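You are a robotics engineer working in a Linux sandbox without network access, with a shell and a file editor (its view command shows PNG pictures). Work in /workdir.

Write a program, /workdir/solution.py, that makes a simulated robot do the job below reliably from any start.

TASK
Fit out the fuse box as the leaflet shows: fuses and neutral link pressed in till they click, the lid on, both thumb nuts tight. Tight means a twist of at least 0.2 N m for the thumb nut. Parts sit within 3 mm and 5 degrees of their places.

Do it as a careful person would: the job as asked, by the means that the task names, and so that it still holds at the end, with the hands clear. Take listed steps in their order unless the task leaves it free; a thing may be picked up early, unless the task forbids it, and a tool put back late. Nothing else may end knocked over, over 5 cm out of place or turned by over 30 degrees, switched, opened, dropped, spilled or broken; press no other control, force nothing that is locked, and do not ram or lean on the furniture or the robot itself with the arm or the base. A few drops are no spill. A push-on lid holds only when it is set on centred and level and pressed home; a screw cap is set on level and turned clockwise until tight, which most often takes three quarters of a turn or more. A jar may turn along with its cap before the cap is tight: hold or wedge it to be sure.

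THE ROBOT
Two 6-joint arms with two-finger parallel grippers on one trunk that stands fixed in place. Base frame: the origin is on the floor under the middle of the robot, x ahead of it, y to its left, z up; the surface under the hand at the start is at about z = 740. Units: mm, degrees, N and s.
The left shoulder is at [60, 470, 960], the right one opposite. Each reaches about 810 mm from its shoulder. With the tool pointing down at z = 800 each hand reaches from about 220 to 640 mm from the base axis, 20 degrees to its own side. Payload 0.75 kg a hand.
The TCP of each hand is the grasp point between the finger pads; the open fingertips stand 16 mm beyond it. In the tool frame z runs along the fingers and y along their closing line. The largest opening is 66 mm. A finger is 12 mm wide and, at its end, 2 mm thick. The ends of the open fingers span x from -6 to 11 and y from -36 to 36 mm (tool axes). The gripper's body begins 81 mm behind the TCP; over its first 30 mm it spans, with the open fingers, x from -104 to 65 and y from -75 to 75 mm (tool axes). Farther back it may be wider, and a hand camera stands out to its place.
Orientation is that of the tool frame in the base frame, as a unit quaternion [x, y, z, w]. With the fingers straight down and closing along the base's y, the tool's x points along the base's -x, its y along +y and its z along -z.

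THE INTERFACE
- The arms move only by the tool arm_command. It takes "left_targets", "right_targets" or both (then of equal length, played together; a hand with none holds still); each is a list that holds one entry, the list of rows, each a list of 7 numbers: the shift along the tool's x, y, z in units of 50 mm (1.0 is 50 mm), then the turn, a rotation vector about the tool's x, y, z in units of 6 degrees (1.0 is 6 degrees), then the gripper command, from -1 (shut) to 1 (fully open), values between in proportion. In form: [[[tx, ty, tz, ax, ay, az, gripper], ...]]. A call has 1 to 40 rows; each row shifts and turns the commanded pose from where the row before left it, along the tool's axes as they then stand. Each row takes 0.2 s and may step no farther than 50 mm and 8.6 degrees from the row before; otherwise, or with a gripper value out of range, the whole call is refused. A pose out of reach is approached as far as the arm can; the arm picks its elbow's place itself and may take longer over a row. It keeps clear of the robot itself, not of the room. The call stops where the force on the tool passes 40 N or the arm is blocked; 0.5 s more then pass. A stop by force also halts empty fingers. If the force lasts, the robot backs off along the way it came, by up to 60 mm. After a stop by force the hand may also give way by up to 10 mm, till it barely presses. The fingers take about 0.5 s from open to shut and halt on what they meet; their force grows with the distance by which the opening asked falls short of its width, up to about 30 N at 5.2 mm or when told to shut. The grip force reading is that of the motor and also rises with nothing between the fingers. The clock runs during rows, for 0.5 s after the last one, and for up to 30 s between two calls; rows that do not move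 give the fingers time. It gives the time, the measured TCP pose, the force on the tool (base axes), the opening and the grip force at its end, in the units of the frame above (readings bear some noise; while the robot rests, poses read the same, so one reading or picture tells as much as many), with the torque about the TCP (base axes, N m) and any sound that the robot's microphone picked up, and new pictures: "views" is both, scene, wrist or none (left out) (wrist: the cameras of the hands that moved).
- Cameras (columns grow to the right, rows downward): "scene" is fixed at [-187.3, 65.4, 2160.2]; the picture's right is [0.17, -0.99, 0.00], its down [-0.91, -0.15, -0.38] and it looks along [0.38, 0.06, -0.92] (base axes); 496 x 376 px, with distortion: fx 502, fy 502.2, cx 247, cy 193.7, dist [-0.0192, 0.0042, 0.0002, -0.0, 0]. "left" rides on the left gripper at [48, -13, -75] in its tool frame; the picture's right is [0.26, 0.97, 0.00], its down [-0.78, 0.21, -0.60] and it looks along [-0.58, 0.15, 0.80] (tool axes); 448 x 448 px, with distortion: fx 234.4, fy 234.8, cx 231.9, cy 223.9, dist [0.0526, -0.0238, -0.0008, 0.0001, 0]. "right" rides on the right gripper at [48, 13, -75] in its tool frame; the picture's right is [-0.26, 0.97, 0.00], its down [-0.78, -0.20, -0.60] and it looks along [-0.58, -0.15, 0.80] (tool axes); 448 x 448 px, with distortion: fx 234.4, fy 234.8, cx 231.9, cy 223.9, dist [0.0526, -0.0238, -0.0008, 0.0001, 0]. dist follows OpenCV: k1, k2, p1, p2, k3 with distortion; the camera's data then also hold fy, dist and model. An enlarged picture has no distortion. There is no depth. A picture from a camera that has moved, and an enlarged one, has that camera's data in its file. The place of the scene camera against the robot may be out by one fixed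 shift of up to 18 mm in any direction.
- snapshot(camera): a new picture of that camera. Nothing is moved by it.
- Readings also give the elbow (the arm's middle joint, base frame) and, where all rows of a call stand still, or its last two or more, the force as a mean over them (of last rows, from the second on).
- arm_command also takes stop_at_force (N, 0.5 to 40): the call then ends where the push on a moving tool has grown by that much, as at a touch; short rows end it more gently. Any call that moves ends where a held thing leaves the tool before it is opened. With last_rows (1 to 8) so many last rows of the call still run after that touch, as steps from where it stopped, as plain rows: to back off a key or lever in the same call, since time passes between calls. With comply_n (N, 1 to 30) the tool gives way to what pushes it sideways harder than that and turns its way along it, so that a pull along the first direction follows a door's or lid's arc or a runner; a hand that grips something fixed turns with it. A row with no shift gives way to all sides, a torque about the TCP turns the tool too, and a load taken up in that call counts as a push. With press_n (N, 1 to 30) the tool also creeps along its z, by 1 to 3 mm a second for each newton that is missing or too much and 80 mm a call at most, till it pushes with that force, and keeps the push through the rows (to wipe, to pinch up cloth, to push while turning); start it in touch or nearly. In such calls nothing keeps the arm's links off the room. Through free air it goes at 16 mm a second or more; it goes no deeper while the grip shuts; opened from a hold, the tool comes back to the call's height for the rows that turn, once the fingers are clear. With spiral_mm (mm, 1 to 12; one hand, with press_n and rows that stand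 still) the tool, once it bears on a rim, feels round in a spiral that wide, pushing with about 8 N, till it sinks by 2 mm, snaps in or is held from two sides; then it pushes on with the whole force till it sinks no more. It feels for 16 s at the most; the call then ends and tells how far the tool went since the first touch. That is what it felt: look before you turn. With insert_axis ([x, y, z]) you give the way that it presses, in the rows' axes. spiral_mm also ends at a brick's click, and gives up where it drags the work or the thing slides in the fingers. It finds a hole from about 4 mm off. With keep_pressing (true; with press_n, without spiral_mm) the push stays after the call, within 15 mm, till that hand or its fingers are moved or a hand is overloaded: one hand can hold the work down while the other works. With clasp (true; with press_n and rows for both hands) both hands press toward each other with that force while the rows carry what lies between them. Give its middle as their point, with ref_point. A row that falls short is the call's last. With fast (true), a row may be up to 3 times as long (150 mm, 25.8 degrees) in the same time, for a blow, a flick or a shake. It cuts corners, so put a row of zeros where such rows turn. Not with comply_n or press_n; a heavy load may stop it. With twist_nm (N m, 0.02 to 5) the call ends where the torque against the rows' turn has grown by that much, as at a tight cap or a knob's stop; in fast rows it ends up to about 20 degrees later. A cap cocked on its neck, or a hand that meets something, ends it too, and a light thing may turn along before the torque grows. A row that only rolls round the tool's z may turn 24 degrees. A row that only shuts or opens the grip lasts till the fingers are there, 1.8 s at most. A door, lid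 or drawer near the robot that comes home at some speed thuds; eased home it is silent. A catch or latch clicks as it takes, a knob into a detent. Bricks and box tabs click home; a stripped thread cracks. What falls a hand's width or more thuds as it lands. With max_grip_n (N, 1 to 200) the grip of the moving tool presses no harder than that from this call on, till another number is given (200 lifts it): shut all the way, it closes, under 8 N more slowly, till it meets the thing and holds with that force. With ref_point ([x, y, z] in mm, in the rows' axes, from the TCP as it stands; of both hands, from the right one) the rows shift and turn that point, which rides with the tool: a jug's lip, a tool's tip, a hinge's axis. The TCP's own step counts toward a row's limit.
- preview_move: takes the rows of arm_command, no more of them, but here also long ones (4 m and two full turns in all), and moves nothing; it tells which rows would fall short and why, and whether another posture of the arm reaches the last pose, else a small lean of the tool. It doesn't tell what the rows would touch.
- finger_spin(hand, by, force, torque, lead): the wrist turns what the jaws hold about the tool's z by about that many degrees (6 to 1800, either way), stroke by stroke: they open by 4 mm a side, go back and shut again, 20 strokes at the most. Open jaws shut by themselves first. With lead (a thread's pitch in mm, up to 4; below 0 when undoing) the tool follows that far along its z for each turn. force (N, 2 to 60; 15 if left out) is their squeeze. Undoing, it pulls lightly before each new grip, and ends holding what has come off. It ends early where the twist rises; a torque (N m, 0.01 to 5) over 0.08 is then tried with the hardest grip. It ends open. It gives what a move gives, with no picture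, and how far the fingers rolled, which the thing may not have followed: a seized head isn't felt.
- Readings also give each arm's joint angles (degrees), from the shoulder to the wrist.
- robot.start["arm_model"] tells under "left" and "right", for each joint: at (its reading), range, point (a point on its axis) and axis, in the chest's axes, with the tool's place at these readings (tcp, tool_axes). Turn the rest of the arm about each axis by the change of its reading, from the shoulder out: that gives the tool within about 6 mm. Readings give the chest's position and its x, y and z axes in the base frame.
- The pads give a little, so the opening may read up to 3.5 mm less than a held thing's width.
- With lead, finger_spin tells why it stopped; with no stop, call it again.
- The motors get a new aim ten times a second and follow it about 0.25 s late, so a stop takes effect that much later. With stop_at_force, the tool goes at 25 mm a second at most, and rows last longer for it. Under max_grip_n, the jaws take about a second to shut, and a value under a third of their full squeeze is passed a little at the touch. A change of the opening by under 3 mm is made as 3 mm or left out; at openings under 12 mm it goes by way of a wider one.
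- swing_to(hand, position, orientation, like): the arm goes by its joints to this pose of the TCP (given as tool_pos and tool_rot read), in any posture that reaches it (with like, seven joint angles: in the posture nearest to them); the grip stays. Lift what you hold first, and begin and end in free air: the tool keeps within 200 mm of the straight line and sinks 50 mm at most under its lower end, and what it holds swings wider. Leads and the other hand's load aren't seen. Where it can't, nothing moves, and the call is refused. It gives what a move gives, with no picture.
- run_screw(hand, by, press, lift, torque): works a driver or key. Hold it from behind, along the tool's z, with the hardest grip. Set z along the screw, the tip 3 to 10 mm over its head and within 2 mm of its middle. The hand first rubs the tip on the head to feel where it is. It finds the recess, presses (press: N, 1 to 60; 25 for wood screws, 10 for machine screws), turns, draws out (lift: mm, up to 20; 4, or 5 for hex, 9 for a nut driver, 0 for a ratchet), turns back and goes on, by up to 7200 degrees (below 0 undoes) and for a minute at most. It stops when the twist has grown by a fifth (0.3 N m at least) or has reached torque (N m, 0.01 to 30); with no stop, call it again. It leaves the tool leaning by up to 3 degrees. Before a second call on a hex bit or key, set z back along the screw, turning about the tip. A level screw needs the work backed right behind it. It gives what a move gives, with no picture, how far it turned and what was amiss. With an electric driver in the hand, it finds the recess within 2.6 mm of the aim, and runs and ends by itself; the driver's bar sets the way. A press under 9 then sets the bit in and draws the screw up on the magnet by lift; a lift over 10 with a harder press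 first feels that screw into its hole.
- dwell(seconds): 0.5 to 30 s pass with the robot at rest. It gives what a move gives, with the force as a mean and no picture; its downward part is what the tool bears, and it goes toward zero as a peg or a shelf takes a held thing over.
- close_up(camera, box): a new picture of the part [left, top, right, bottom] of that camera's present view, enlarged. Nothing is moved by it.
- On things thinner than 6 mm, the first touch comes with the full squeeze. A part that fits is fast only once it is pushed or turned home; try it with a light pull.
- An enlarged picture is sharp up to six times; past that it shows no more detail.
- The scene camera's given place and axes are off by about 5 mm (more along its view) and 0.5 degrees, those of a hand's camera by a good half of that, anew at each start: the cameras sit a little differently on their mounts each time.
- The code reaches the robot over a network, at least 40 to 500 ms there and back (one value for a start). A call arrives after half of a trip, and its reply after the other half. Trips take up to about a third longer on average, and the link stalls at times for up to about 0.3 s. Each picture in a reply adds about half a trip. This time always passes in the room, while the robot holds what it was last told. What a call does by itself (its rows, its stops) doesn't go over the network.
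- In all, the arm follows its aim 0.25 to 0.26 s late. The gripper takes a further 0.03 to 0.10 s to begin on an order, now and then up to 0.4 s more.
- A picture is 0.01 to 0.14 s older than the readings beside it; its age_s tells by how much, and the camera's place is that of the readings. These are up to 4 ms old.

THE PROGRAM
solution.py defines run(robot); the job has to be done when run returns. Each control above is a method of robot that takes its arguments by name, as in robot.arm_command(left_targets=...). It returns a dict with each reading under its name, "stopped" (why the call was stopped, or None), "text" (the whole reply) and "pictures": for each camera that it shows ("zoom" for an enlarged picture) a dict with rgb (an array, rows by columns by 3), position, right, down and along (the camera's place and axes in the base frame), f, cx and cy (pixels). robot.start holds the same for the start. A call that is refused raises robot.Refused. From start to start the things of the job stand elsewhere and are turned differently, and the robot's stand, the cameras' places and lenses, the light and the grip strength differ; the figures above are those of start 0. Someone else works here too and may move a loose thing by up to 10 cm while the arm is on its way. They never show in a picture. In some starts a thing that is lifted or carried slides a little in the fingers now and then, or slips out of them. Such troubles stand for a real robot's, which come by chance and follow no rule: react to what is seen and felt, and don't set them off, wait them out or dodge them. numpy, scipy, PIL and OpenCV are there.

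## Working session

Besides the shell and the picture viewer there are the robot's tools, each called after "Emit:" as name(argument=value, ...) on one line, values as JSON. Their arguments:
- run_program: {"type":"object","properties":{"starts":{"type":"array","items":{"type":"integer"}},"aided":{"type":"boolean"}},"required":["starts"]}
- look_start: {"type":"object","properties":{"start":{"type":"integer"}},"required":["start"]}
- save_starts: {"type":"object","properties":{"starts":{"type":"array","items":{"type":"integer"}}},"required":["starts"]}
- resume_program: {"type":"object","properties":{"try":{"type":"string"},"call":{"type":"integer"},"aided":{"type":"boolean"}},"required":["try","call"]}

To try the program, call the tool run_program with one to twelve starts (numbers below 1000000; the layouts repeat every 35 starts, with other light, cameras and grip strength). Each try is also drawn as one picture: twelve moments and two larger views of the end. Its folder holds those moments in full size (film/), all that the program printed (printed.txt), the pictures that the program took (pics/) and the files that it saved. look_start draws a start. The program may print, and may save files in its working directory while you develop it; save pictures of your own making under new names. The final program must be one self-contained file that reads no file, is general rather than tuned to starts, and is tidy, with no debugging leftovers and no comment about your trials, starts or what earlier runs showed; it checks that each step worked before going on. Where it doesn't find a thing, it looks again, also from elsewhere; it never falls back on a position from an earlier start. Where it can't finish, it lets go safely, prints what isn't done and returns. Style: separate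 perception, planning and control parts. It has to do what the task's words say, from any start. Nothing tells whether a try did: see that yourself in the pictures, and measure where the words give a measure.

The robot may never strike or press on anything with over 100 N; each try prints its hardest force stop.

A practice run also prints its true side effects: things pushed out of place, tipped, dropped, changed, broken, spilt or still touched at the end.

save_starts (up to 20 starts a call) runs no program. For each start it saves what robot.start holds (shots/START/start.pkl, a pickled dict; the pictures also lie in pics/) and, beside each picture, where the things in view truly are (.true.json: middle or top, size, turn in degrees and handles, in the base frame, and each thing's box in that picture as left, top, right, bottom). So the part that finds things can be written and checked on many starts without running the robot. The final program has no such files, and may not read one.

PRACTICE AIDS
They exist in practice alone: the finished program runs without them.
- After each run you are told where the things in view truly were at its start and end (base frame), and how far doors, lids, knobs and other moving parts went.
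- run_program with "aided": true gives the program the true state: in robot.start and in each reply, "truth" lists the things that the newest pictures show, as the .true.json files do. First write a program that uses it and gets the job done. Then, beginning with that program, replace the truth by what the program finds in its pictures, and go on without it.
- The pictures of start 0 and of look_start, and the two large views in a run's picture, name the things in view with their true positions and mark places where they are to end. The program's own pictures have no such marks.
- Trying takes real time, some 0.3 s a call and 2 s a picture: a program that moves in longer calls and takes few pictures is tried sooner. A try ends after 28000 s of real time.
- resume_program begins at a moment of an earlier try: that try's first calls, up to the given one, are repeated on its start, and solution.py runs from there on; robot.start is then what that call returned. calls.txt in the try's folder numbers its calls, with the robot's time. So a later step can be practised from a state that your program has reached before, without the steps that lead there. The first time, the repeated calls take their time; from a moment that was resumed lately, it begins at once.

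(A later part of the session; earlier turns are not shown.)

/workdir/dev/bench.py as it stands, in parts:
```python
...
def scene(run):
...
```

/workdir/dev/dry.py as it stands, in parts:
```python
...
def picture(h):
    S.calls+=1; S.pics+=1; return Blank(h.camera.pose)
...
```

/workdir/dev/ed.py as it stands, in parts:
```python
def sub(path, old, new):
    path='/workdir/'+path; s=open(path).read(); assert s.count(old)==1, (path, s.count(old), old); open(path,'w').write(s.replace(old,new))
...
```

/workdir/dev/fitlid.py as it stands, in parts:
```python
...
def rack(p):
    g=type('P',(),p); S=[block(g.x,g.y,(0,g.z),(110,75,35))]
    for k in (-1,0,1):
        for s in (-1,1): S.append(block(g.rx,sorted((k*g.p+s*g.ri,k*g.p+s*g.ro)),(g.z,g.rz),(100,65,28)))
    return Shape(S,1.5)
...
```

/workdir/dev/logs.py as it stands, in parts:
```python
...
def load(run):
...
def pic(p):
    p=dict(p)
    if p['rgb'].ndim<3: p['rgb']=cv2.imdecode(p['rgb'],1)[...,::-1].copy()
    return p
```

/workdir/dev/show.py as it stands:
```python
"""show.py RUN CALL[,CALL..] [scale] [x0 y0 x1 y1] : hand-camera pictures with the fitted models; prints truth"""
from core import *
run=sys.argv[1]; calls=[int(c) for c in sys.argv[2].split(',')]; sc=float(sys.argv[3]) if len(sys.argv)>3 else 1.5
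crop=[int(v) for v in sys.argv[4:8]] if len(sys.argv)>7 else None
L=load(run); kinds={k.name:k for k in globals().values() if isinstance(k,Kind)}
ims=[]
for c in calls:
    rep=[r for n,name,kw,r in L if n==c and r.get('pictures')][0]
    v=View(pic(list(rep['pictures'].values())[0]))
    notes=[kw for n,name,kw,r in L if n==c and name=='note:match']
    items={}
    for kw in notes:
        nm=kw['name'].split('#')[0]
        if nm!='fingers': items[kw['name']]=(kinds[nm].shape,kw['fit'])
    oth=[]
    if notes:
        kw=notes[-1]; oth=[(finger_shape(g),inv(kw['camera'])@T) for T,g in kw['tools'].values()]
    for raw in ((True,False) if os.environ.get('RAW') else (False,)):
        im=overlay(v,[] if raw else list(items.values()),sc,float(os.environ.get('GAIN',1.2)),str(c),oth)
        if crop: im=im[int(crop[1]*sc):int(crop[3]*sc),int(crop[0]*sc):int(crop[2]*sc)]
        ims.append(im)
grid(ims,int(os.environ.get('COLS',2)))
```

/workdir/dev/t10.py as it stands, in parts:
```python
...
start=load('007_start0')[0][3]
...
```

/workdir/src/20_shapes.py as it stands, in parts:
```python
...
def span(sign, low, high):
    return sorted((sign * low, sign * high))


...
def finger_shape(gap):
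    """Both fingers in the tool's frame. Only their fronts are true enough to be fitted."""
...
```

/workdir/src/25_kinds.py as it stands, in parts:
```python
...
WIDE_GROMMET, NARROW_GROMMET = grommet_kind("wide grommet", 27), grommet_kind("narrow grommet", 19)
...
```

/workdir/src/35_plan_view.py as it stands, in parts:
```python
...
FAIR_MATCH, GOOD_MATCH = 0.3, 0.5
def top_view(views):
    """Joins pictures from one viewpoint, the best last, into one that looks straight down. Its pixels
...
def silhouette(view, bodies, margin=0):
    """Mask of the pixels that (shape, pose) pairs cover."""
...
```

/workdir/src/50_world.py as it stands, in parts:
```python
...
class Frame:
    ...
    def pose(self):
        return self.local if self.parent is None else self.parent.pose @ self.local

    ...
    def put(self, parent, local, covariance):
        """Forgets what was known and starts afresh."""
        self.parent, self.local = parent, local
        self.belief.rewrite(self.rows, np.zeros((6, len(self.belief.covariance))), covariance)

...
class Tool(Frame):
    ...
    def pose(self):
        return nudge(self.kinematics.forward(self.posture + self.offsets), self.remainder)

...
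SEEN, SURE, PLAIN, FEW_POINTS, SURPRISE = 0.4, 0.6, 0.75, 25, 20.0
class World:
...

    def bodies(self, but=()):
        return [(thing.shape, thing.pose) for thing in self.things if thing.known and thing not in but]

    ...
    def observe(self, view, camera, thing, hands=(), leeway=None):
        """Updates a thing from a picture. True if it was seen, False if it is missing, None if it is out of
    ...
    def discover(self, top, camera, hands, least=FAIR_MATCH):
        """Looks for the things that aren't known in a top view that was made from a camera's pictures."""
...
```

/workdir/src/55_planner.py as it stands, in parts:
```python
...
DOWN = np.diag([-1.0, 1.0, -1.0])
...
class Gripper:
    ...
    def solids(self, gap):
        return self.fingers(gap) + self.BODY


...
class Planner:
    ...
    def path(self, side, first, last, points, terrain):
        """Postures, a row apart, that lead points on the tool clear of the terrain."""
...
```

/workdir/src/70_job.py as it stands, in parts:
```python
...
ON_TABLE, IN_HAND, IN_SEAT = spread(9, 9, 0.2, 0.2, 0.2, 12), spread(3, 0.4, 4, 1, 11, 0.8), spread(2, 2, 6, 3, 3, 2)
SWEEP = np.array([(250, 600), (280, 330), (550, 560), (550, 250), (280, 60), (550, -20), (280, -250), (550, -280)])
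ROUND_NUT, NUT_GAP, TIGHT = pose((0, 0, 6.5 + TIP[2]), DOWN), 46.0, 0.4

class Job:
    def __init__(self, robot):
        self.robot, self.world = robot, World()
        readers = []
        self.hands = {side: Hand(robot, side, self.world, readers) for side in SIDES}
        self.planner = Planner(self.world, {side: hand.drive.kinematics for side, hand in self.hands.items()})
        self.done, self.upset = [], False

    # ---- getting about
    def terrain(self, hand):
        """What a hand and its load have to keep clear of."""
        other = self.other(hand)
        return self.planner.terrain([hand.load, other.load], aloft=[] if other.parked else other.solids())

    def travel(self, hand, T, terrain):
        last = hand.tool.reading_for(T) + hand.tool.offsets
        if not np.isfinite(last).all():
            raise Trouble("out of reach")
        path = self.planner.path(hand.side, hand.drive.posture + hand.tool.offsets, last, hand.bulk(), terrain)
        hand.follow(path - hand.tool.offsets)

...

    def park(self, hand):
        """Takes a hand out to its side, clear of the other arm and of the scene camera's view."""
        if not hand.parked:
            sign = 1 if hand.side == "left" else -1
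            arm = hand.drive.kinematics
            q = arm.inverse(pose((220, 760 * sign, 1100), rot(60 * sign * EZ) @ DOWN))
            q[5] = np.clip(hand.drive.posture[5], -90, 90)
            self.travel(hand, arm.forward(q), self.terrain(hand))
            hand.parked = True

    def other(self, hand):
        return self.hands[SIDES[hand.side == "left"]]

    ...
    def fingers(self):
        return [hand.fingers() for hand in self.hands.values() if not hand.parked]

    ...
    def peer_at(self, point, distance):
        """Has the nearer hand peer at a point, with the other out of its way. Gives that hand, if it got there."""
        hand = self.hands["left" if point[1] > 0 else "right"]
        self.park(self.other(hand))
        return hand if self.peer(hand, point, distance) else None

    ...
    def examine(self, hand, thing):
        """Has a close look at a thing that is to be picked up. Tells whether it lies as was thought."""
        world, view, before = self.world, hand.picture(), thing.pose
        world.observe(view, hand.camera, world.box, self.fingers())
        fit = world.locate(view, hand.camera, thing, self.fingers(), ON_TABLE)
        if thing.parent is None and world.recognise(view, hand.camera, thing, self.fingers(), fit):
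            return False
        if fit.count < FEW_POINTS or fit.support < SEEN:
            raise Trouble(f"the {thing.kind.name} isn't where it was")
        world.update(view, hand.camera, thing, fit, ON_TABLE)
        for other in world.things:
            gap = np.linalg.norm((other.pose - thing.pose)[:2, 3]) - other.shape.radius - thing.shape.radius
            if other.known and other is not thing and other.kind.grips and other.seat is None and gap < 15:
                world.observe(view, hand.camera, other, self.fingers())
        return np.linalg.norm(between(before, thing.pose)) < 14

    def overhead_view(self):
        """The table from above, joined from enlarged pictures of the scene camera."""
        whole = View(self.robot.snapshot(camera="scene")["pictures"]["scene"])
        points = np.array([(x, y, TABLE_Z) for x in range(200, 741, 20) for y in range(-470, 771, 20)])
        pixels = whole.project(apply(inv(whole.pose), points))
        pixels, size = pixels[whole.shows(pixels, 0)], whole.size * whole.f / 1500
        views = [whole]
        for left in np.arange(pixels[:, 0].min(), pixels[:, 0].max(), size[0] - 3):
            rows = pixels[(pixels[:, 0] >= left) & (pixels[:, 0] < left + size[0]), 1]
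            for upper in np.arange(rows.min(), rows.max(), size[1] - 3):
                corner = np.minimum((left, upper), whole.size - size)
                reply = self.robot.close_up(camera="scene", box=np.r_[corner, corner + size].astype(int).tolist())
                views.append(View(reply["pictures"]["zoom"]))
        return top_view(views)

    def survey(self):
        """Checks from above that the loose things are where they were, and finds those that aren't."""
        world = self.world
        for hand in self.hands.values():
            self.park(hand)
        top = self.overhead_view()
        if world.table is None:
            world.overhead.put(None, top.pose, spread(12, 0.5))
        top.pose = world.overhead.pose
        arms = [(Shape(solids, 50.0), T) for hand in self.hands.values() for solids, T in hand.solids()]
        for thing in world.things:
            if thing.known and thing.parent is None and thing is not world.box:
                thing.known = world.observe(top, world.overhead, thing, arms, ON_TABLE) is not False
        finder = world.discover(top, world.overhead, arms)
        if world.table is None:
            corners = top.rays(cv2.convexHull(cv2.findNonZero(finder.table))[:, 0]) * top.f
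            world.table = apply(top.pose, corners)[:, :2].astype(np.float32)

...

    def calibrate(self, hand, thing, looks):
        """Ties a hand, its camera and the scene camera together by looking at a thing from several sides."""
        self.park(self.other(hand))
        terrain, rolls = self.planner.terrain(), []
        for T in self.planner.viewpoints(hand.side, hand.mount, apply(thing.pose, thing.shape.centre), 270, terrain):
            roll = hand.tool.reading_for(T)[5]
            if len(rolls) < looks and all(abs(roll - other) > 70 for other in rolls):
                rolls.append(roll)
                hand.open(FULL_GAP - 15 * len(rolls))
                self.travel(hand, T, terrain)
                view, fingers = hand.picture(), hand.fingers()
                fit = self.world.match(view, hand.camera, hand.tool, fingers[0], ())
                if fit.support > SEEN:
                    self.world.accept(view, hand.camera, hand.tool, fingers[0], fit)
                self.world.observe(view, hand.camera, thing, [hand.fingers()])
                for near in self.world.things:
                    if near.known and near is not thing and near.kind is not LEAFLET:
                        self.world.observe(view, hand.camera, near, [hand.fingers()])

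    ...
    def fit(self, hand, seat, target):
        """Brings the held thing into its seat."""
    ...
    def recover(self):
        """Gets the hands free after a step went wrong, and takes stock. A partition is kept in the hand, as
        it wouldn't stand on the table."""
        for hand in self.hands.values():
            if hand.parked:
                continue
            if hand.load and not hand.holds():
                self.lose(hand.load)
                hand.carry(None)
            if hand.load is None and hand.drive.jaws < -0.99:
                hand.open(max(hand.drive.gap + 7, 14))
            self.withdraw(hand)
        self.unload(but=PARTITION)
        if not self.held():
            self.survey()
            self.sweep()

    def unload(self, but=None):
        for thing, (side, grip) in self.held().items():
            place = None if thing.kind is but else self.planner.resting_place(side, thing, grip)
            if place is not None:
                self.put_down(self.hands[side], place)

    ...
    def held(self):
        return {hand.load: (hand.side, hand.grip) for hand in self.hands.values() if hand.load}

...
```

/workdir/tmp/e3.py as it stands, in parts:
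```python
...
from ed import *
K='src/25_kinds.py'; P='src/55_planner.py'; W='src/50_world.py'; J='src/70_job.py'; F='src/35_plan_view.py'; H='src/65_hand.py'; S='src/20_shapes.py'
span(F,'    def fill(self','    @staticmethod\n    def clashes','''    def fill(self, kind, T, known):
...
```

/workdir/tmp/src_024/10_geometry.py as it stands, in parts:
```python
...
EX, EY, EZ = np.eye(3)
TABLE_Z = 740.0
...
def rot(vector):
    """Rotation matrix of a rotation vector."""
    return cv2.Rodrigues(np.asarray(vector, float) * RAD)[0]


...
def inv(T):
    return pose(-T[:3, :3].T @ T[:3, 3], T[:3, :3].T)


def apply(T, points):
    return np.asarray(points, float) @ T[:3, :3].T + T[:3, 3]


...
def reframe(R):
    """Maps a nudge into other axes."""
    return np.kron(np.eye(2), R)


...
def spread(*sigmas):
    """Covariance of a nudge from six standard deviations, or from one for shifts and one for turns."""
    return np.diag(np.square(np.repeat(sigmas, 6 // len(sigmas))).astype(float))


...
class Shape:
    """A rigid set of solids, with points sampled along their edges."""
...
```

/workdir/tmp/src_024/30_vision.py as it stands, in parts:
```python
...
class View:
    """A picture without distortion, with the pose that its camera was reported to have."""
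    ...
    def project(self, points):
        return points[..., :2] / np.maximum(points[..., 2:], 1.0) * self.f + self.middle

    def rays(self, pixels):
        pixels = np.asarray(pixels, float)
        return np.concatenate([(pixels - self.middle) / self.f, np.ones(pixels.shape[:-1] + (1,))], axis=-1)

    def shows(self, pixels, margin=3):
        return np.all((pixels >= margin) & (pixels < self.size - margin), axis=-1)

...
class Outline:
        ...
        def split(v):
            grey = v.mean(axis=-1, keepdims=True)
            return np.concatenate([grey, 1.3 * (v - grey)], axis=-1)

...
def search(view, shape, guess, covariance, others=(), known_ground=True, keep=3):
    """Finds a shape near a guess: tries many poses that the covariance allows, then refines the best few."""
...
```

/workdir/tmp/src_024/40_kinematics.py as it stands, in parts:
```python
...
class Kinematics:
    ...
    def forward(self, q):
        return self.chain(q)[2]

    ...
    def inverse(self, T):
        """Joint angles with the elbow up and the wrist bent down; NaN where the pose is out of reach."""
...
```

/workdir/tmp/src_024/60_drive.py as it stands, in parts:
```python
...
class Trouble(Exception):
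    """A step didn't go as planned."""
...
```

```bash
cd /workdir && cat > tmp/e1.py <<'EOF'
import sys; sys.path.insert(0,'dev')
from ed import *
J='src/70_job.py'
sub(J,'''SWEEP = np.array([(250, 600), (280, 330), (550, 560), (550, 250), (280, 60), (550, -20), (280, -250), (550, -280)])
''','''TABLE_POINTS = np.array([(x, y, TABLE_Z) for x in range(200, 741, 20) for y in range(-470, 771, 20)])
SWEEP = np.array([(250, 600), (280, 330), (550, 560), (550, 250), (280, 60), (550, -20), (280, -250), (550, -280)])
SWEEP_SHIFTS = ((0, 0), (40, 60), (-30, -60), (40, -60), (-30, 60))
''')
sub(J,'''        self.done, self.upset = [], False
''','''        self.scene = View(robot.start["pictures"]["scene"])
        self.done, self.upset, self.sweep_shifts = [], False, itertools.cycle(SWEEP_SHIFTS)
''')
span(J,'''    def park(self, hand):''','''    def other(self, hand):''','''    def berth(self, hand, back=0.0):
        """Takes a hand out to its side, clear of the other arm, and farther back by an angle of the waist."""
        sign = 1 if hand.side == "left" else -1
        arm = hand.drive.kinematics
        q = arm.inverse(pose((220, 760 * sign, 1100), rot(60 * sign * EZ) @ DOWN))
        q[0] += arm.sense * sign * back
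        q[5] = np.clip(hand.drive.posture[5], -90, 90)
        self.travel(hand, arm.forward(q), self.terrain(hand))
        hand.parked = True

    def park(self, hand):
        if not hand.parked:
            self.berth(hand)

''')
span(J,'''    def overhead_view(self):''','''    def calibrate(self''','''    def hides_table(self, hand):
        """Whether an arm stands between the scene camera and much of the table."""
        into = inv(self.scene.pose)
        pixels = self.scene.project(apply(into, TABLE_POINTS))
        columns, rows = pixels[self.scene.shows(pixels, 1)].astype(int).T
        return silhouette(self.scene, [(Shape(solids, 50.0), into @ T) for solids, T in hand.solids()])[rows, columns].mean() > 0.06

    def overhead_view(self):
        """The table from above, joined from enlarged pictures of the scene camera."""
        whole = View(self.robot.snapshot(camera="scene")["pictures"]["scene"])
        points = apply(inv(whole.pose), TABLE_POINTS)
        pixels = whole.project(points)
        pixels = pixels[whole.shows(pixels, 0)]
        size = whole.size * min(1.0, whole.f / (1.05 * np.median(np.linalg.norm(points, axis=1))))
        views = [whole]
        for left in np.arange(pixels[:, 0].min(), pixels[:, 0].max(), size[0] - 3):
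            rows = pixels[(pixels[:, 0] >= left) & (pixels[:, 0] < left + size[0]), 1]
            for upper in np.arange(rows.min(), rows.max(), size[1] - 3):
                corner = np.minimum((left, upper), whole.size - size)
                reply = self.robot.close_up(camera="scene", box=np.r_[corner, corner + size].astype(int).tolist())
                views.append(View(reply["pictures"]["zoom"]))
        return top_view(views)

    def survey(self):
        """Checks from above that the loose things are where they were, and finds those that aren't."""
        world, hands = self.world, self.hands.values()
        for hand in hands:
            self.park(hand)
        in_the_way = [hand for hand in hands if self.hides_table(hand)]
        for hand in in_the_way:
            self.berth(hand, 60.0)
        top = self.overhead_view()
        robot = [(Shape(solids, 50.0), T) for solids, T in sum((hand.solids() for hand in hands), self.planner.stands)]
        for hand in in_the_way:
            self.berth(hand)
        if world.table is None:
            world.overhead.put(None, top.pose, spread(12, 0.5))
        top.pose = world.overhead.pose
        top.covered &= ~silhouette(top, [(shape, inv(top.pose) @ T) for shape, T in robot], 12)
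        for thing in world.loose():
            thing.known = world.observe(top, world.overhead, thing, robot, ON_TABLE) is not False
        finder = world.discover(top, world.overhead, robot)
        if world.table is None:
            corners = top.rays(cv2.convexHull(cv2.findNonZero(finder.table))[:, 0]) * top.f
            world.table = apply(top.pose, corners)[:, :2].astype(np.float32)

    def sweep(self, wanted):
        """Looks over the table with the hands' cameras while a wanted thing is missing, first where it was last."""
        world = self.world
        spots = [thing.pose[:2, 3] for thing in wanted if not thing.known and thing.pose[2, 3] > 0]
        spots += list(SWEEP + next(self.sweep_shifts))
        while spots and (missing := [thing for thing in wanted if not thing.known]):
            if missing[0].pose[2, 3] > 0:
                spots.sort(key=lambda spot: np.linalg.norm(spot - missing[0].pose[:2, 3]))
            hand = self.peer_at(np.r_[spots.pop(0), TABLE_Z], 290)
            if hand:
                view = hand.picture()
                if world.box.known:
                    world.observe(view, hand.camera, world.box, self.fingers())
                for thing in world.loose():
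                    world.observe(view, hand.camera, thing, self.fingers(), ON_TABLE)
                world.discover(top_view([view]), hand.camera, self.fingers(), 1.2 * FAIR_MATCH)

''')
sub(J,'''        if fit.count < FEW_POINTS or fit.support < SEEN:
            raise Trouble(f"the {thing.kind.name} isn't where it was")
''','''        if fit.count < FEW_POINTS or fit.support < SEEN:
            thing.known = thing.parent is not None
            raise Trouble(f"the {thing.kind.name} isn't where it was")
''')
sub(J,'''        if not self.held():
            self.survey()
            self.sweep()
''','''        if not self.held():
            self.sweep(self.world.parts())
            self.survey()
            self.sweep(self.world.parts())
''')
sub(J,'''        self.survey()
        if not (self.world.rack.known and self.world.box.known):
            raise Trouble("the fuse box or the rack isn't to be seen")
        self.calibrate(self.hands["right"], self.world.rack, 2)
        self.calibrate(self.hands["left"], self.world.box, 3)
        self.sweep()
        return True
''','''        world = self.world
        self.survey()
        self.sweep([world.box, world.rack])
        if not (world.rack.known and world.box.known):
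            raise Trouble("the fuse box or the rack isn't to be seen")
        self.calibrate(self.hands["right"], world.rack, 2)
        self.calibrate(self.hands["left"], world.box, 3)
        self.sweep(world.things)
        return True
''')
W='src/50_world.py'
sub(W,'''    def bodies(self, but=()):''','''    def parts(self):
        return [thing for thing in self.things if thing.kind.grips]

    def loose(self):
        """The parts that are known to lie on the table."""
        return [thing for thing in self.parts() if thing.known and thing.parent is None]

    def bodies(self, but=()):''')
EOF
python3 tmp/e1.py && grep -n "sweep\|survey" dev/dry.py; cat src/30_vision.py | sed -n 1,75p; sed -n 60,132p src/20_shapes.py
```

```text
114:def survey(job):
132:Drive.follow,Drive.roll,Drive.set_jaws,Hand.picture,World.match,Job.survey,World.recognise=follow,roll,set_jaws,picture,match,survey,recognise
138:        if n in('take','hand_over','survey'): S.count[n]=S.count.get(n,0)+1
142:for n in 'take put_down hand_over enter press catch_thread screw_down tighten withdraw park go_above watch calibrate recover survey let_go'.split():
155:    Job.sweep=lambda job:None; S.job=job=Job(Robot); S.calls=S.pics=S.rows=S.depth=S.strokes=0; S.hits=[]; S.notes=[]; S.seen=[]; S.stage=''; S.count={}; S.table=W0.table


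# =====================================================================================
# Perception, first layer: fitting the edges of a known shape to a picture.
# Poses in this layer are given in the camera's frame (x right, y down, z along).
# =====================================================================================

TABLE_COLOUR = np.array([100.0, 122.0, 148.0])
DARK_FLOOR = 14.0
VEIL = 2.3  # how much a clear lid weakens the contrasts behind it
SHARED_ERROR = 0.35  # the part of an edge point's variance that all points of its edge have in common


class View:
    """A picture without distortion, with the pose that its camera was reported to have."""

    def __init__(self, picture):
        rgb = np.ascontiguousarray(picture["rgb"])
        self.f = float(picture["f"])
        self.middle = np.array([picture["cx"], picture["cy"]]) - 0.5
        if picture.get("dist") is not None:
            lens = np.array([[self.f, 0, self.middle[0]], [0, picture["fy"], self.middle[1]], [0, 0, 1]])
            ideal = lens.copy()
            ideal[1, 1] = self.f
            maps = cv2.initUndistortRectifyMap(lens, np.array(picture["dist"], float), None, ideal,
                                               rgb.shape[1::-1], cv2.CV_32FC1)
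            rgb = cv2.remap(rgb, *maps, cv2.INTER_CUBIC, borderMode=cv2.BORDER_REPLICATE)
        self.rgb = rgb
        self.size = np.array(rgb.shape[1::-1])
        axes = np.c_[picture["right"], picture["down"], picture["along"]]
        self.pose = pose(picture["position"], Rotation.from_matrix(axes).as_matrix())
        self.hidden = np.zeros(rgb.shape[:2], bool)
        self._blurred = {}

    def project(self, points):
        return points[..., :2] / np.maximum(points[..., 2:], 1.0) * self.f + self.middle

    def rays(self, pixels):
        pixels = np.asarray(pixels, float)
        return np.concatenate([(pixels - self.middle) / self.f, np.ones(pixels.shape[:-1] + (1,))], axis=-1)

    def shows(self, pixels, margin=3):
        return np.all((pixels >= margin) & (pixels < self.size - margin), axis=-1)

    def blurred(self, sigma):
        if sigma not in self._blurred:
            self._blurred[sigma] = cv2.GaussianBlur(self.rgb.astype(np.float32), (0, 0), sigma)
        return self._blurred[sigma]

    def colours(self, pixels, sigma=0.7):
        """Colours at a two-dimensional array of pixels."""
        return cv2.remap(self.blurred(sigma), pixels.astype(np.float32), None, cv2.INTER_LINEAR,
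                         borderMode=cv2.BORDER_REPLICATE)


def cast(view, bodies, pixels):
    """What the rays through pixels meet first among (shape, pose) pairs: depth, normal, colour, body, and
    whether it is veiled. They pass through the clear solids of all but the first."""
    rays = view.rays(pixels)
    depth, veil = np.full((2, len(rays)), np.inf)
    normal = np.zeros((len(rays), 3))
    colour = np.tile(TABLE_COLOUR, (len(rays), 1))
    owner = np.full(len(rays), -1)
    for index, (shape, T) in enumerate(bodies):
        origin, local = inv(T)[:3, 3], rays @ T[:3, :3]
        aim = shape.centre - origin
        near = np.flatnonzero(np.linalg.norm(np.cross(unit(local), aim), axis=1) < shape.radius)
        for solid in shape.solids if len(near) else ():
            corners = apply(T, solid.points)
            if corners[:, 2].max() < 1:
                continue
            chosen = near
            if corners[:, 2].min() > 1:
                outline = view.project(corners)
                chosen = near[np.all((pixels[near] >= outline.min(axis=0))
def blades(start):
    section = [(t * y, z) for t in SIGNS for y, z in ((3, 23.9), (3, 11), (2, 8.9))]
    return [bar(span(s, start, 39), section, WHITE) for s in SIGNS]


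def fuse_shape():
    solids = [block(23.4, 14.1, (0.2, 39.8), WHITE), *blades(27.9)]
    for s in SIGNS:
        solids += [block(span(s, 23.4, 27.9), 14.5, (0, 39.8), METAL),
                   block(span(s, 24.7, 26.5), 7, (39.8, 47.8), METAL, 0.6)]
    return Shape(solids, 1.2)


def link_shape():
    return Shape([block(27.2, 10.8, (0.3, 25.7), BLUE), block(21.8, 6.8, (25.7, 47.7), BLUE), *blades(27.2)], 1.2)


def grommet_shape(half):
    flange = ((8.8, 0), (8.8, 25.5), (3.55, 25.5), (2.45, 23), (2.45, 2.5), (3.55, 0))
    solids = [bar((-half, half), [(s * y, z) for y, z in flange], BLACK) for s in SIGNS]
    return Shape([*solids, block(half - 5, 2.4, (0, 25.5), BLACK)], 1.0)


def partition_shape():
    """Its faces mirror their surroundings at a slant, so that its lower edge is hardly to be trusted."""
    shape = Shape([block(44, 1.5, (0, 66), ORANGE)], 1.2)
    shape.weight = np.interp(shape.sample[:, 2], (0, 15), (0.15, 1.0))
    return shape


def cover_shape(colour):
    holes = [lathe(x, 0, ((7, 3.5), (7.1, 3.5)), (50, 50, 35), 1.0, 14) for x in (-48, 48)]
    return Shape([block(82, 10, (0, 7), colour), block(21.7, 5.7, (7, 23.8), colour, 0.6), *holes], 1.2)


def nut_shape():
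    return Shape([lathe(0, 0, ((7.7, 13.5), (20, 13.5)), RED, 1.0, 28), lathe(0, 0, ((0, 7), (7.7, 7)), RED, 0.3),
                  lathe(0, 0, ((20, 3.1), (20.1, 3.1)), (45, 15, 15), 1.0, 14)], 1.2)


def lid_shape():
    top = LID_HEIGHT
    solids = [block(94.9, 105.9, (0, top), SMOKE, 0.5), block(7.4, 34.7, (top, 76), WHITE)]
    solids[0].clear = True
    for radius, lift, colour in ((24.2, 0.1, (65, 65, 60)), (19.0, 0.2, (215, 195, 45))):
        corners = [(radius, 0), (-radius / 2, 0.81 * radius), (-radius / 2, -0.81 * radius)]
        solids.append(prism(np.array(corners) - (50.8, 0), (top, top + lift), colour, 2.0))
    for x, y in POSTS:
        solids += [lathe(x, y, ((top, 7.5), (top + 0.1, 7.5)), (200, 202, 200), 1.5),
                   lathe(x, y, ((top, 4.5), (top + 0.2, 4.5)), (120, 130, 140), 2.0, 16)]
    return Shape(solids, 1.6)


def rack_shape(filled=()):
    rails = [block(33.7, span(s, 2, 8.9) + np.array(y), (6, 21.8), (100, 65, 28)) for y in RACK_SLOTS for s in SIGNS]
    plates = [block(44, (y - 1.5, y + 1.5), (6, 72), ORANGE) for y in filled]
    return Shape([block(33.7, 61.8, (0, 6), WOOD), *rails, *plates], 2.0)


def finger_shape(gap):
    """Both fingers in the tool's frame. Only their fronts are true enough to be fitted."""
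    sections = ((16, -0.45, 9.5, -0.4, 0.5), (-25, -14.8, 17.7, 3.4, 18.5), (-38, -20, 21, 4.5, 24),
                (-52, -25, 30, 6, 26), (-66, -25, 28, 7, 25))
    solids = [Solid([(x, s * (gap / 2 + y), z) for z, x0, x1, y0, y1 in part for x in (x0, x1) for y in (y0, y1)],
                    FINGER, weight)
              for s in SIGNS for part, weight in ((sections[:2], 1), (sections[1:3], 0), (sections[2:], 0))]
    shape = Shape(solids, 1.0)
    shape.weight = np.where(shape.sample[:, 2] > -23, shape.weight, 1e-6)
    return shape


def leaflet_shape():
    return Shape([Solid([(x + t, y, z) for x, z in ((0, 0), (134, 265)) for t in (0, 3) for y in (-210, 210)], WHITE)], 4.0)
```

```bash
cd /workdir && for f in runs/02[45]_*/dev.txt; do grep -E "TAKE|shut|hand_over" $f | awk '/TAKE/{p=($0~/partition/)} /shut/{if(p) printf "%s ", $4}'; echo -n "| "; done; echo; grep -v "see " runs/025_start52/dev.txt | grep -B12 -A3 "didn't close on the partition" | cut -c1-200; cat src/60_drive.py
```

```text
1.8 1.8 1.8 1.8 | 1.9 1.9 1.9 1.9 1.9 | 1.8 1.8 1.8 1.8 1.8 1.8 | 1.8 1.8 1.8 1.8 | 1.9 1.9 1.9 1.9 | 1.9 1.9 1.9 1.9 1.9 | 1.9 1.9 1.9 1.9 1.9 | 2.0 2.0 | 2.0 2.0 2.0 | 2.0 2.0 2.0 2.0 2.0 | 2.0 2.0 2.0 2.0 2.0 2.0 | 1.8 1.8 1.8 1.8 | | 2.0 2.0 2.0 2.0 | 1.8 1.8 1.8 1.8 1.8 | 1.7 1.7 1.7 1.7 1.7 | 1.9 1.9 1.9 1.9 1.9 1.9 | 2.0 2.0 2.0 | 1.8 1.8 1.8 1.8 1.8 | 1.9 1.9 1.9 1.9 1.9 | 1.8 1.8 1.8 1.8 1.8 | 1.8 1.8 2.0 1.8 | 1.8 1.8 1.8 1.8 1.8 0.0 1.8 | | 
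 398  1845s     r rows  4 at [ 475.5 -125.2  840.6] miss [-0.2 -0.1 -0.5 -0.1  0.1 -0. ] F [ 3.7  4.8 -2. ] gap 1.7  
 398  1845s   hand_over right
 399  1853s     r rows 13 at [247.5 -73.2 958.1] miss [-0.2 -2.2 -1.4 -0.3  0.3  0.1] F [-1.   3.  -0.7] gap 1.7  
 400  1855s       see+ partition#17       sup 0.71 n 208 d [ 0.4 -1.  -3.3  3.8 -4.   0.5]
 401  1860s     r rows  1 at [248.5 -71.2 961.3] miss [ 0.1 -1.5  1.4 -0.1 -0.  -0.2] F [-1.3 -1.9 -1.2] gap 1.7  
 403  1876s     l rows 27 at [ 319.5   50.  1068.8] miss [-0.4 -1.4 -1.1  0.3  0.   0. ] F [ 0.9 -1.6 -1. ] gap 22.8  
 404  1880s     l rows  5 at [ 296.4   10.5 1013.3] miss [0.5 0.3 0.6 0.1 0.1 0.1] F [-0.4 -0.1 -0.8] gap 22.8  
 405  1883s       see+ partition#17       sup 0.59 n 321 d [-1.4 -3.8  1.4 -0.9  1.1 -0.6]
 406  1889s     l rows  6 at [281.2 -17.5 977. ] miss [ 0.5  0.5 -0.1  0.2  0.1  0.1] F [-0.6  1.5 -0.6] gap 22.8  
 407  1892s       see+ partition#17       sup 0.56 n 266 d [-2.4 -3.1  0.4  0.8  1.   0.5]
 408  1897s     l rows  4 at [269.7 -38.  955.9] miss [-0.4 -0.8 -0.6 -0.2 -0.2  0.1] F [-2.2  2.  -2. ] gap 22.8  
 409  1900s    shut 0.0 25.7
 409  1900s TROUBLE the fingers didn't close on the partition
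 409  1900s   recover
 410  1903s   withdraw left
 411  1908s     l rows  4 at [268.4 -38.2 986.1] miss [-0.5 -0.3 -1.2  0.1  0.2 -0.2] F [ 2.2 -3.6  1. ] gap 14.0  


# =====================================================================================
# Control, first layer: one arm's motors. Postures here are the ones that the motors read.
# =====================================================================================

ROW_SHIFT, ROW_TURN, CALL_ROWS = 50.0, 6.0, 40
FULL_GAP, FULL_SQUEEZE = 66.0, 200.0


def read_tool(reply, side):
    return pose(reply[side + "_tool_pos"], Rotation.from_quat(reply[side + "_tool_rot"]).as_matrix())


class Trouble(Exception):
    """A step didn't go as planned."""


class Drive:
    """Leads the joints through postures. A joint trails its command by an amount that depends on the way
    it turns; that lag is predicted, learnt from each free move and added to the command. The joints are
    springs, so a push is made by commanding them beyond where they are held."""

    DEGREES_PER_NM = np.array([0.67, 0.216, 0.25, 0.9, 0.6, 2.0])

    def __init__(self, robot, side, readers):
        self.robot, self.side, self.readers = robot, side, readers
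        self.kinematics = Kinematics(robot.start, side)
        self.command, self.jaws, self.push, self.burden = None, 1.0, np.zeros(3), 0.0
        self.learnt = np.zeros((2, 6))
        self.clicks = 0
        self.read(robot.start)

    def take(self, reply):
        """Passes a reply on to all who read it, for an arm at rest creeps too."""
        for reader in self.readers:
            reader.read(reply)
        return reply

    def read(self, reply):
        self.reply = reply
        self.tool = read_tool(reply, self.side)
        self.posture = self.kinematics.inverse(self.tool)
        if not np.isfinite(self.posture).all():
            self.posture = np.array(reply[self.side + "_joint angles"])[REAL_JOINTS]
        self.gap = reply[self.side + "_finger_gap"]
        self.twist = -self.tool[:3, 2] @ reply[self.side + "_torque"]
        self.clicks += any(sound in str(reply.get("heard")) for sound in ("snap", "click"))

    def lag(self, q, way, push=np.zeros(3)):
        """Command less posture for joints that turn backward (-1), turn forward (1) or rest (0)."""
        weight = self.kinematics.weight(q)
        middle = np.array([0, -0.2, 0, 0, 0, 0]) - weight * (0, 0.11, 0.125, 0.6, 0, 0)
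        half = np.array([0.17, 0.16, 0, 0.18, 0.22, 0.2]) + np.abs(weight) * (0, 0.09, 0.13, 0, 0, 0)
        give = self.DEGREES_PER_NM * ((push + self.burden * EZ) @ self.kinematics.jacobian(q)[:3]) / RAD / 1000
        return middle + give + self.learnt.mean(axis=0) + way * (half + (self.learnt[1] - self.learnt[0]) / 2)

    def anchor(self):
        """Makes the commanded pose known again, by asking for the pose that the hand has."""
        T = self.kinematics.forward(self.posture + self.lag(self.posture, 0))
        try:
            self.take(self.robot.swing_to(hand=self.side, position=T[:3, 3].tolist(),
                                          orientation=Rotation.from_matrix(T[:3, :3]).as_quat().tolist(),
                                          like=list(self.reply[self.side + "_joint angles"])))
        except self.robot.Refused:
            T = self.tool
        self.command, self.push = T, np.zeros(3)

    def send(self, commands, **options):
        """Plays commanded poses, a row each, or more where they are far apart."""
        rows, last = [], self.command
        for T in commands:
            start, step = last, between(last, T)
            count = int(max(np.linalg.norm(step[:3]) / 48, np.linalg.norm(step[3:]) / 8.3)) + 1
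            for k in range(count):
                before, last = last, nudge(start, step * (k + 1) / count)
                row = inv(before) @ last
                rows.append([*(row[:3, 3] / ROW_SHIFT).tolist(), *(rotvec(row[:3, :3]) / ROW_TURN).tolist(), self.jaws])
        self.command = None
        for first in range(0, len(rows), CALL_ROWS):
            reply = self.take(self.robot.arm_command(**{self.side + "_targets": [rows[first:first + CALL_ROWS]]}, **options))
            if reply["stopped"]:
                self.push = np.zeros(3)
                raise Trouble(reply["stopped"])
        self.command = last

    def follow(self, path, pushes=None):
        """Goes through the postures of a path and comes to rest at the last: in free air, or with a push
        for each of them. A push that is left from before dies away."""
        if self.command is None:
            self.anchor()
        path, free = np.asarray(path), pushes is None and not self.push.any()
        if pushes is None:
            pushes = np.linspace(self.push, np.zeros(3), len(path) + 1)[1:]
        steps = np.diff(np.vstack([self.posture, path]), axis=0)
        moved = np.abs(steps).sum(axis=0) > 0.02
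        ways = np.sign(steps) * moved
        aims = [q + self.lag(q, way, force) for q, way, force in zip(path, ways, pushes)]
        aims += [aims[-1], path[-1] + self.lag(path[-1], 0, pushes[-1])]
        self.push = pushes[-1]
        self.send(self.kinematics.forward(np.clip(aims, *(self.kinematics.range + (1, -1)).T)))
        missed = path[-1] - self.posture
        if free and np.linalg.norm(between(self.tool, self.kinematics.forward(path[-1])) * (1, 1, 1, 4, 4, 4)) > 24:
            self.command = None
            raise Trouble(f"the {self.side} arm was held up")
        if free and np.abs(missed).max() < 1.5:
            for edge, way in enumerate(SIGNS):
                self.learnt[edge] += np.clip(missed, -0.4, 0.4) * np.where(ways[-1] == way, 0.55, 0.25) * moved

    def roll(self, degrees, pace, **options):
        """Turns the last joint alone, by at most pace degrees a row. Tells whether it went all the way."""
        if self.command is None:
            self.anchor()
        count, last = int(abs(degrees) / pace) + 1, self.command @ turn(z=degrees)
        rows, self.command = [[0, 0, 0, 0, 0, degrees / count / ROW_TURN, self.jaws]] * count, None
        if not self.take(self.robot.arm_command(**{self.side + "_targets": [rows]}, **options))["stopped"]:
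            self.command = last
        return self.command is not None

    def set_jaws(self, gap, squeeze=FULL_SQUEEZE):
        """Opens or shuts the fingers with the arm at rest."""
        if self.command is None:
            self.anchor()
        self.jaws = float(np.clip(2 * gap / FULL_GAP - 1, -1, 1))
        self.send([self.command] * 2, max_grip_n=squeeze)
```

```bash
cd /workdir/dev && python3 show.py 025_start52 405,407 1.5 && sed -n '/ 398 .*hand_over/,/ 440 /p' ../runs/025_start52/dev.txt | cut -c1-170 | sed -n 10,60p
```

```text
 405  1882s       see  partition#17       sup 0.56 n 321 d [-1.  -3.4  0.7 -0.5  0.7 -0.6]
 405  1883s       see+ partition#17       sup 0.59 n 321 d [-1.4 -3.8  1.4 -0.9  1.1 -0.6]
 406  1889s     l rows  6 at [281.2 -17.5 977. ] miss [ 0.5  0.5 -0.1  0.2  0.1  0.1] F [-0.6  1.5 -0.6] gap 22.8  
 407  1891s       see  fuse box#2         sup 0.57 n 573 d [ 0.1  0.4  0.3  0.  -0.   0.1]
 407  1891s       see  partition#17       sup 0.38 n 276 d [ 0.3 -0.3 -0.2  0.1  0.4 -0.4]
 407  1892s       see+ partition#17       sup 0.56 n 266 d [-2.4 -3.1  0.4  0.8  1.   0.5]
 408  1897s     l rows  4 at [269.7 -38.  955.9] miss [-0.4 -0.8 -0.6 -0.2 -0.2  0.1] F [-2.2  2.  -2. ] gap 22.8  
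 409  1900s    shut 0.0 25.7
 409  1900s TROUBLE the fingers didn't close on the partition
 409  1900s   recover
 410  1903s   withdraw left
 411  1908s     l rows  4 at [268.4 -38.2 986.1] miss [-0.5 -0.3 -1.2  0.1  0.2 -0.2] F [ 2.2 -3.6  1. ] gap 14.0  
 411  1908s   withdraw right
 412  1911s     r rows  3 at [249.3 -71.6 980.8] miss [ 0.7  0.1 -1.4 -0.1  0.1  0.1] F [3.3 6.  0.2] gap 1.7  
 412  1911s   unload
 413  1917s   hand_over right
 414  1925s     r rows  4 at [248.6 -66.  959.7] miss [-1.  -0.9  0.7  0.1 -0.1 -0. ] F [1.4 3.2 0.8] gap 1.7  
 415  1927s       see  fuse box#2         sup 0.55 n 372 d [ 0.4 -0.8  0.   0.  -0.  -0. ]
 415  1927s       see  partition#17       sup 0.74 n 224 d [  0.   -0.8 -11.8  -0.9  -1.5  -0.1]
 415  1928s       see+ partition#17       sup 0.77 n 226 d [ -2.9  -4.8 -14.4  -4.3   1.3  -0.5]
 416  1933s     r rows  2 at [251.7 -66.6 970.4] miss [ 0.2 -1.2 -0.3 -0.1 -0.1 -0.1] F [-1.3 -3.1 -2.6] gap 1.7  
 418  1941s     l rows  6 at [ 318.9   51.2 1065.9] miss [-0.9 -0.3 -2.5  0.  -0.  -0.1] F [ 2.7 -2.6 -0.3] gap 23.0  
 419  1946s     l rows  5 at [ 295.4   10.1 1012.9] miss [-0.4  0.1  1.6 -0.2  0.   0.1] F [ 2.4 -2.   0.5] gap 23.0  
 420  1948s       see  fuse box#2         sup 0.64 n 535 d [ 0.6 -0.1  0.  -0.  -0.3  0.1]
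 420  1948s       see  partition#17       sup 0.61 n 258 d [-0.5 -0.2 -2.  -0.4  0.6 -0.1]
 420  1948s       see+ partition#17       sup 0.73 n 253 d [-2.6 -2.6 -2.9 -2.6  2.4  0.3]
 421  1953s     l rows  6 at [282.1 -16.1 974.5] miss [ 0.9 -0.5  0.2 -0.1 -0.1  0.1] F [ 2.2 -2.4 -0.2] gap 23.0  
 422  1955s       see  fuse box#2         sup 0.58 n 567 d [-0.6 -0.4 -0.4  0.   0.   0.1]
 422  1955s       see  partition#17       sup 0.66 n 260 d [-1.3 -1.1 -1.6 -0.3  0.5  0. ]
 422  1955s       see+ partition#17       sup 0.71 n 259 d [-2.5 -2.7 -2.1 -2.   1.8  0.1]
 423  1960s     l rows  4 at [271.6 -30.8 950.6] miss [-0.5  0.4 -2.   0.3  0.3  0. ] F [ 1.1 -0.5 -1.2] gap 23.0  
 424  1963s    shut 1.8 33.4
 426  1971s     r rows  6 at [ 235.2  -96.6 1033.6] miss [ 0.3 -1.1  0.5 -0.1  0.2 -0.2] F [-0.2  1.2  0.4] gap 19.7  
 426  1971s   park right
 427  1985s     r rows 26 at [ 222.7 -762.1 1098.2] miss [ 2.4 -2.5 -1.8  0.1  0.6 -0.3] F [ 2.2 -4.7  1.6] gap 19.7  
 428  1988s FIT left partition 3 lean 30 q [30.3 49.7 64.8 14.3 89.8 27.8] offsets [-0.4 -0.3  0.   0.2  2.1 -0.4]
 429  1996s     l rows 14 at [431.9 200.2 874.6] miss [ 2.7  0.4  2.4 -0.  -0.3  0.1] F [ 2.  -0.7  0.3] gap 1.8  
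 429  1996s   peer right
 431  2015s     r rows 32 at [399.2  63.2 889. ] miss [-0.4  1.5 -1.  -0.4  0.2  0.1] F [ 1.7  0.5 -0.1] gap 65.9  
 431  2015s   enter left
 431  2016s   hover left
 432  2020s     l rows  4 at [428.4 200.7 875.4] miss [ 1.9  0.4 -2.2  0.   0.1  0.1] F [ 7.3 -4.7 -1.2] gap 1.8  
 433  2022s       see  fuse box#2         sup 0.61 n 634 d [ 0.2  0.3  0.6  0.1 -0.  -0.2]
 433  2023s       see  partition#17       sup 0.90 n 303 d [-3.2  0.6 -2.6  0.3  4.6  0.9]
 434  2027s       see  fuse box#2         sup 0.68 n 353 d [-1.3 -0.1 -0.2 -0.  -0.2 -0. ]
 434  2028s       see  partition#17       sup 0.68 n 168 d [-0.5 -0.2  0.2 -0.1 -0.  -0.8]
 435  2033s     l rows  2 at [424.8 200.7 873.7] miss [ 0.3 -0.  -1.  -0.   0.  -0.2] F [ 8.  -5.1 -0.4] gap 1.8  
 436  2038s     l rows  6 at [424.3 200.9 845.1] miss [-0.3  0.2  0.3  0.  -0.1  0.1] F [ 0.7 -0.6  0. ] gap 1.8  
 437  2040s       see  fuse box#2         sup 0.63 n 585 d [ 0.1 -0.1  0.3  0.  -0.1 -0.1]
 437  2040s       see  partition#17       sup 0.84 n 222 d [-0.8  0.  -1.8  0.   0.9  0.2]
 438  2042s       see  fuse box#2         sup 0.67 n 332 d [-0.4  0.2 -0.1 -0.1 -0.   0.1]
```

View /workdir/tmp/a.png

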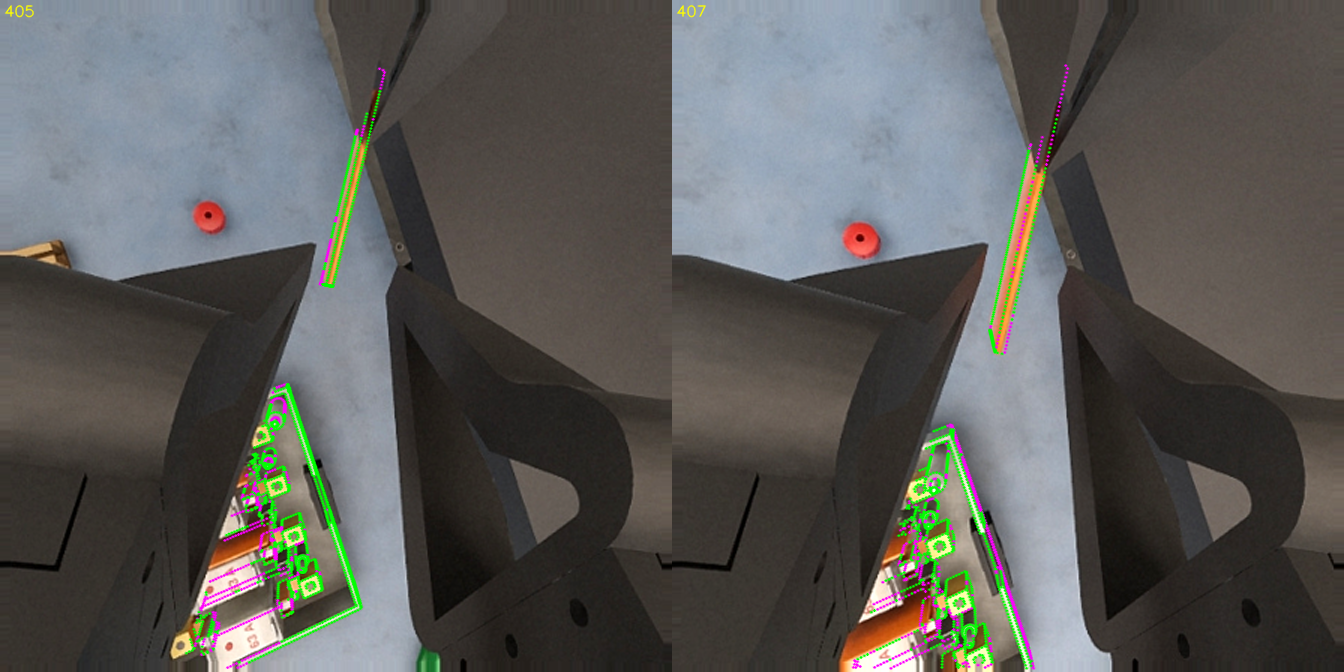

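```bash
cd /workdir/dev && cat logs.py rec.py show.py | head -90
```

```text
import pickle, cv2, glob, numpy as np
def load(run):
    if not run.startswith('/'):
        run = (glob.glob(f'/workdir/runs/{run}') or sorted(glob.glob(f'/workdir/runs/{run}*')))[-1]
    out=[]
    with open(run+'/log.pkl','rb') as f:
        while True:
            try: out.append(pickle.load(f))
            except EOFError: break
    return out
def pic(p):
    p=dict(p)
    if p['rgb'].ndim<3: p['rgb']=cv2.imdecode(p['rgb'],1)[...,::-1].copy()
    return p

# ---------------------------------------------------------------- development recorder
import pickle as _pickle
class _Rec:
    def __init__(self, robot):
        self._r = robot
        self.start = robot.start
        self.Refused = robot.Refused
        self._f = open('log.pkl', 'wb')
        self.n = 0
        self._dump('start', {}, robot.start)
    def _dump(self, name, kw, rep):
        out = dict(rep); self.clock = rep.get('clock', getattr(self, '__dict__').get('clock', 0))
        if rep.get('pictures'):
            import cv2
            out['pictures'] = {k: {a: (cv2.imencode('.jpg', b[..., ::-1], [1, 97, cv2.IMWRITE_JPEG_SAMPLING_FACTOR, cv2.IMWRITE_JPEG_SAMPLING_FACTOR_444])[1] if a == 'rgb' else b) for a, b in v.items()} for k, v in rep['pictures'].items()}
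        _pickle.dump((self.n, name, kw, out), self._f); self._f.flush()
    def note(self, tag, **kw):
        _pickle.dump((self.n, 'note:' + tag, kw, {}), self._f); self._f.flush()
    def __getattr__(self, name):
        fn = getattr(self._r, name)
        def call(**kw):
            self.n += 1
            rep = fn(**kw)
            self._dump(name, kw, rep)
            return rep
        return call
"""show.py RUN CALL[,CALL..] [scale] [x0 y0 x1 y1] : hand-camera pictures with the fitted models; prints truth"""
from core import *
run=sys.argv[1]; calls=[int(c) for c in sys.argv[2].split(',')]; sc=float(sys.argv[3]) if len(sys.argv)>3 else 1.5
crop=[int(v) for v in sys.argv[4:8]] if len(sys.argv)>7 else None
L=load(run); kinds={k.name:k for k in globals().values() if isinstance(k,Kind)}
ims=[]
for c in calls:
    rep=[r for n,name,kw,r in L if n==c and r.get('pictures')][0]
    v=View(pic(list(rep['pictures'].values())[0]))
    notes=[kw for n,name,kw,r in L if n==c and name=='note:match']
    items={}
    for kw in notes:
        nm=kw['name'].split('#')[0]
        if nm!='fingers': items[kw['name']]=(kinds[nm].shape,kw['fit'])
    oth=[]
    if notes:
        kw=notes[-1]; oth=[(finger_shape(g),inv(kw['camera'])@T) for T,g in kw['tools'].values()]
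    for raw in ((True,False) if os.environ.get('RAW') else (False,)):
        im=overlay(v,[] if raw else list(items.values()),sc,float(os.environ.get('GAIN',1.2)),str(c),oth)
        if crop: im=im[int(crop[1]*sc):int(crop[3]*sc),int(crop[0]*sc):int(crop[2]*sc)]
        ims.append(im)
grid(ims,int(os.environ.get('COLS',2)))
```

```bash
cd /workdir/dev && cat > t35.py <<'EOF'
from core import *
kinds={k.name:k for k in globals().values() if isinstance(k,Kind)}
for run in sys.argv[1:]:
    L=load(run); out=[]; seen=set()
    pics={n:r for n,name,kw,r in L if name=='snapshot'}
    for n,name,kw,r in L:
        if name=='note:match' and 'grommet' in kw['name'] and n in pics and 'scene' not in pics[n]['pictures'] and (n,kw['name']) not in seen:
            W=kw['camera']@kw['fit']
            d=np.linalg.norm(kw['fit'][:3,3])
            if abs(W[2,3]-740)>6 or d>190 or kw['support']<0.35: continue
            seen.add((n,kw['name']))
            side=list(pics[n]['pictures'])[0]; T,g=kw['tools'][side]
            if g<20: continue
            v=View(pic(pics[n]['pictures'][side])); v.pose=kw['camera']; into=inv(v.pose)
            v.hidden=silhouette(v,[(finger_shape(g),into@T)],8)
            k=kinds[kw['name'].split('#')[0]]; o=WIDE_GROMMET if k is NARROW_GROMMET else NARROW_GROMMET
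            oth=[(kinds[nm].shape,into@P) for nm,P in kw['things'] if np.linalg.norm((P-W)[:3,3])>15]+[(finger_shape(g),into@T)]
            R=into[:3,:3]; C=reframe(R)@spread(9,9,.2,.2,.2,12)@reframe(R).T
            a=search(v,k.shape,kw['fit'],C,oth); b=search(v,o.shape,kw['fit'],C,oth)
            out.append(f"{k.name[0]}{d:.0f}:{a.support:.2f}/{b.support:.2f}".replace('0.','.'))
    print(run,' '.join(out),flush=True)
EOF
OMP_NUM_THREADS=1 python3 t35.py 025_start47 025_start52 025_start39 025_start40 025_start42 025_start43 025_start44 025_start46 025_start48 025_start50 025_start53 024_start0 024_start1 024_start2
```

```text
025_start47 n189:.67/.48 n130:.73/.55 n127:.76/.77 w185:.64/.56 w122:.70/.64
025_start52 n187:.74/.50 n134:.80/.56 n134:.75/.53 w175:.80/.73 w117:.79/.71
025_start39 n186:.68/.50 n129:.73/.54 n179:.71/.51 n123:.70/.52 w179:.85/.67 w125:.86/.68 w184:.63/.49 w129:.69/.58
025_start40 n134:.73/.51 n176:.75/.55 n120:.75/.56 w150:.86/.86 n186:.73/.54 n122:.76/.56 w182:.69/.61 w124:.73/.62 w188:.69/.60 w131:.74/.64
025_start42 n178:.80/.57 n130:.79/.58 n183:.74/.52 n131:.77/.55 n189:.69/.50 n133:.75/.55 w185:.68/.58 w131:.74/.66
025_start43 n188:.69/.51 n133:.77/.58 n178:.76/.57 w189:.83/.69 n124:.77/.57 w136:.82/.75 w186:.77/.66 w129:.78/.66
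025_start44 n140:.77/.54 n138:.71/.52 w139:.66/.56
025_start46 n185:.69/.48 n131:.70/.50 n185:.69/.49 n128:.72/.52 n182:.66/.48 n126:.70/.50 w185:.69/.59 w132:.72/.61
025_start48 n186:.75/.54 n130:.78/.56 n184:.71/.60 n127:.73/.60 w182:.71/.63 w130:.79/.71
025_start50 n181:.68/.53 n185:.73/.51 n128:.78/.56 w146:.61/.59 n177:.88/.57 n122:.90/.65 n186:.73/.51 n130:.76/.54 w188:.74/.68 w186:.75/.66 w128:.75/.65
025_start53 n186:.72/.47 n131:.76/.51 n187:.70/.51 n133:.71/.52 n138:.64/.72 w142:.71/.62 n152:.69/.75 w151:.75/.68 n179:.64/.73 w184:.72/.64 n122:.67/.73 w129:.73/.66 n188:.68/.74 n129:.71/.74 w135:.75/.68 n134:.67/.75 w135:.77/.64 n134:.66/.70
024_start0 n186:.73/.54 n133:.77/.56 n184:.81/.52 n129:.80/.53 n188:.73/.55 n132:.78/.58 w138:.82/.69 w134:.71/.61
024_start1 n188:.68/.47 n184:.77/.58 n130:.81/.63 n178:.73/.54 n120:.69/.54 w188:.68/.60 w132:.75/.66
024_start2 n189:.76/.49 n136:.79/.53 n134:.81/.57 w135:.80/.69
```

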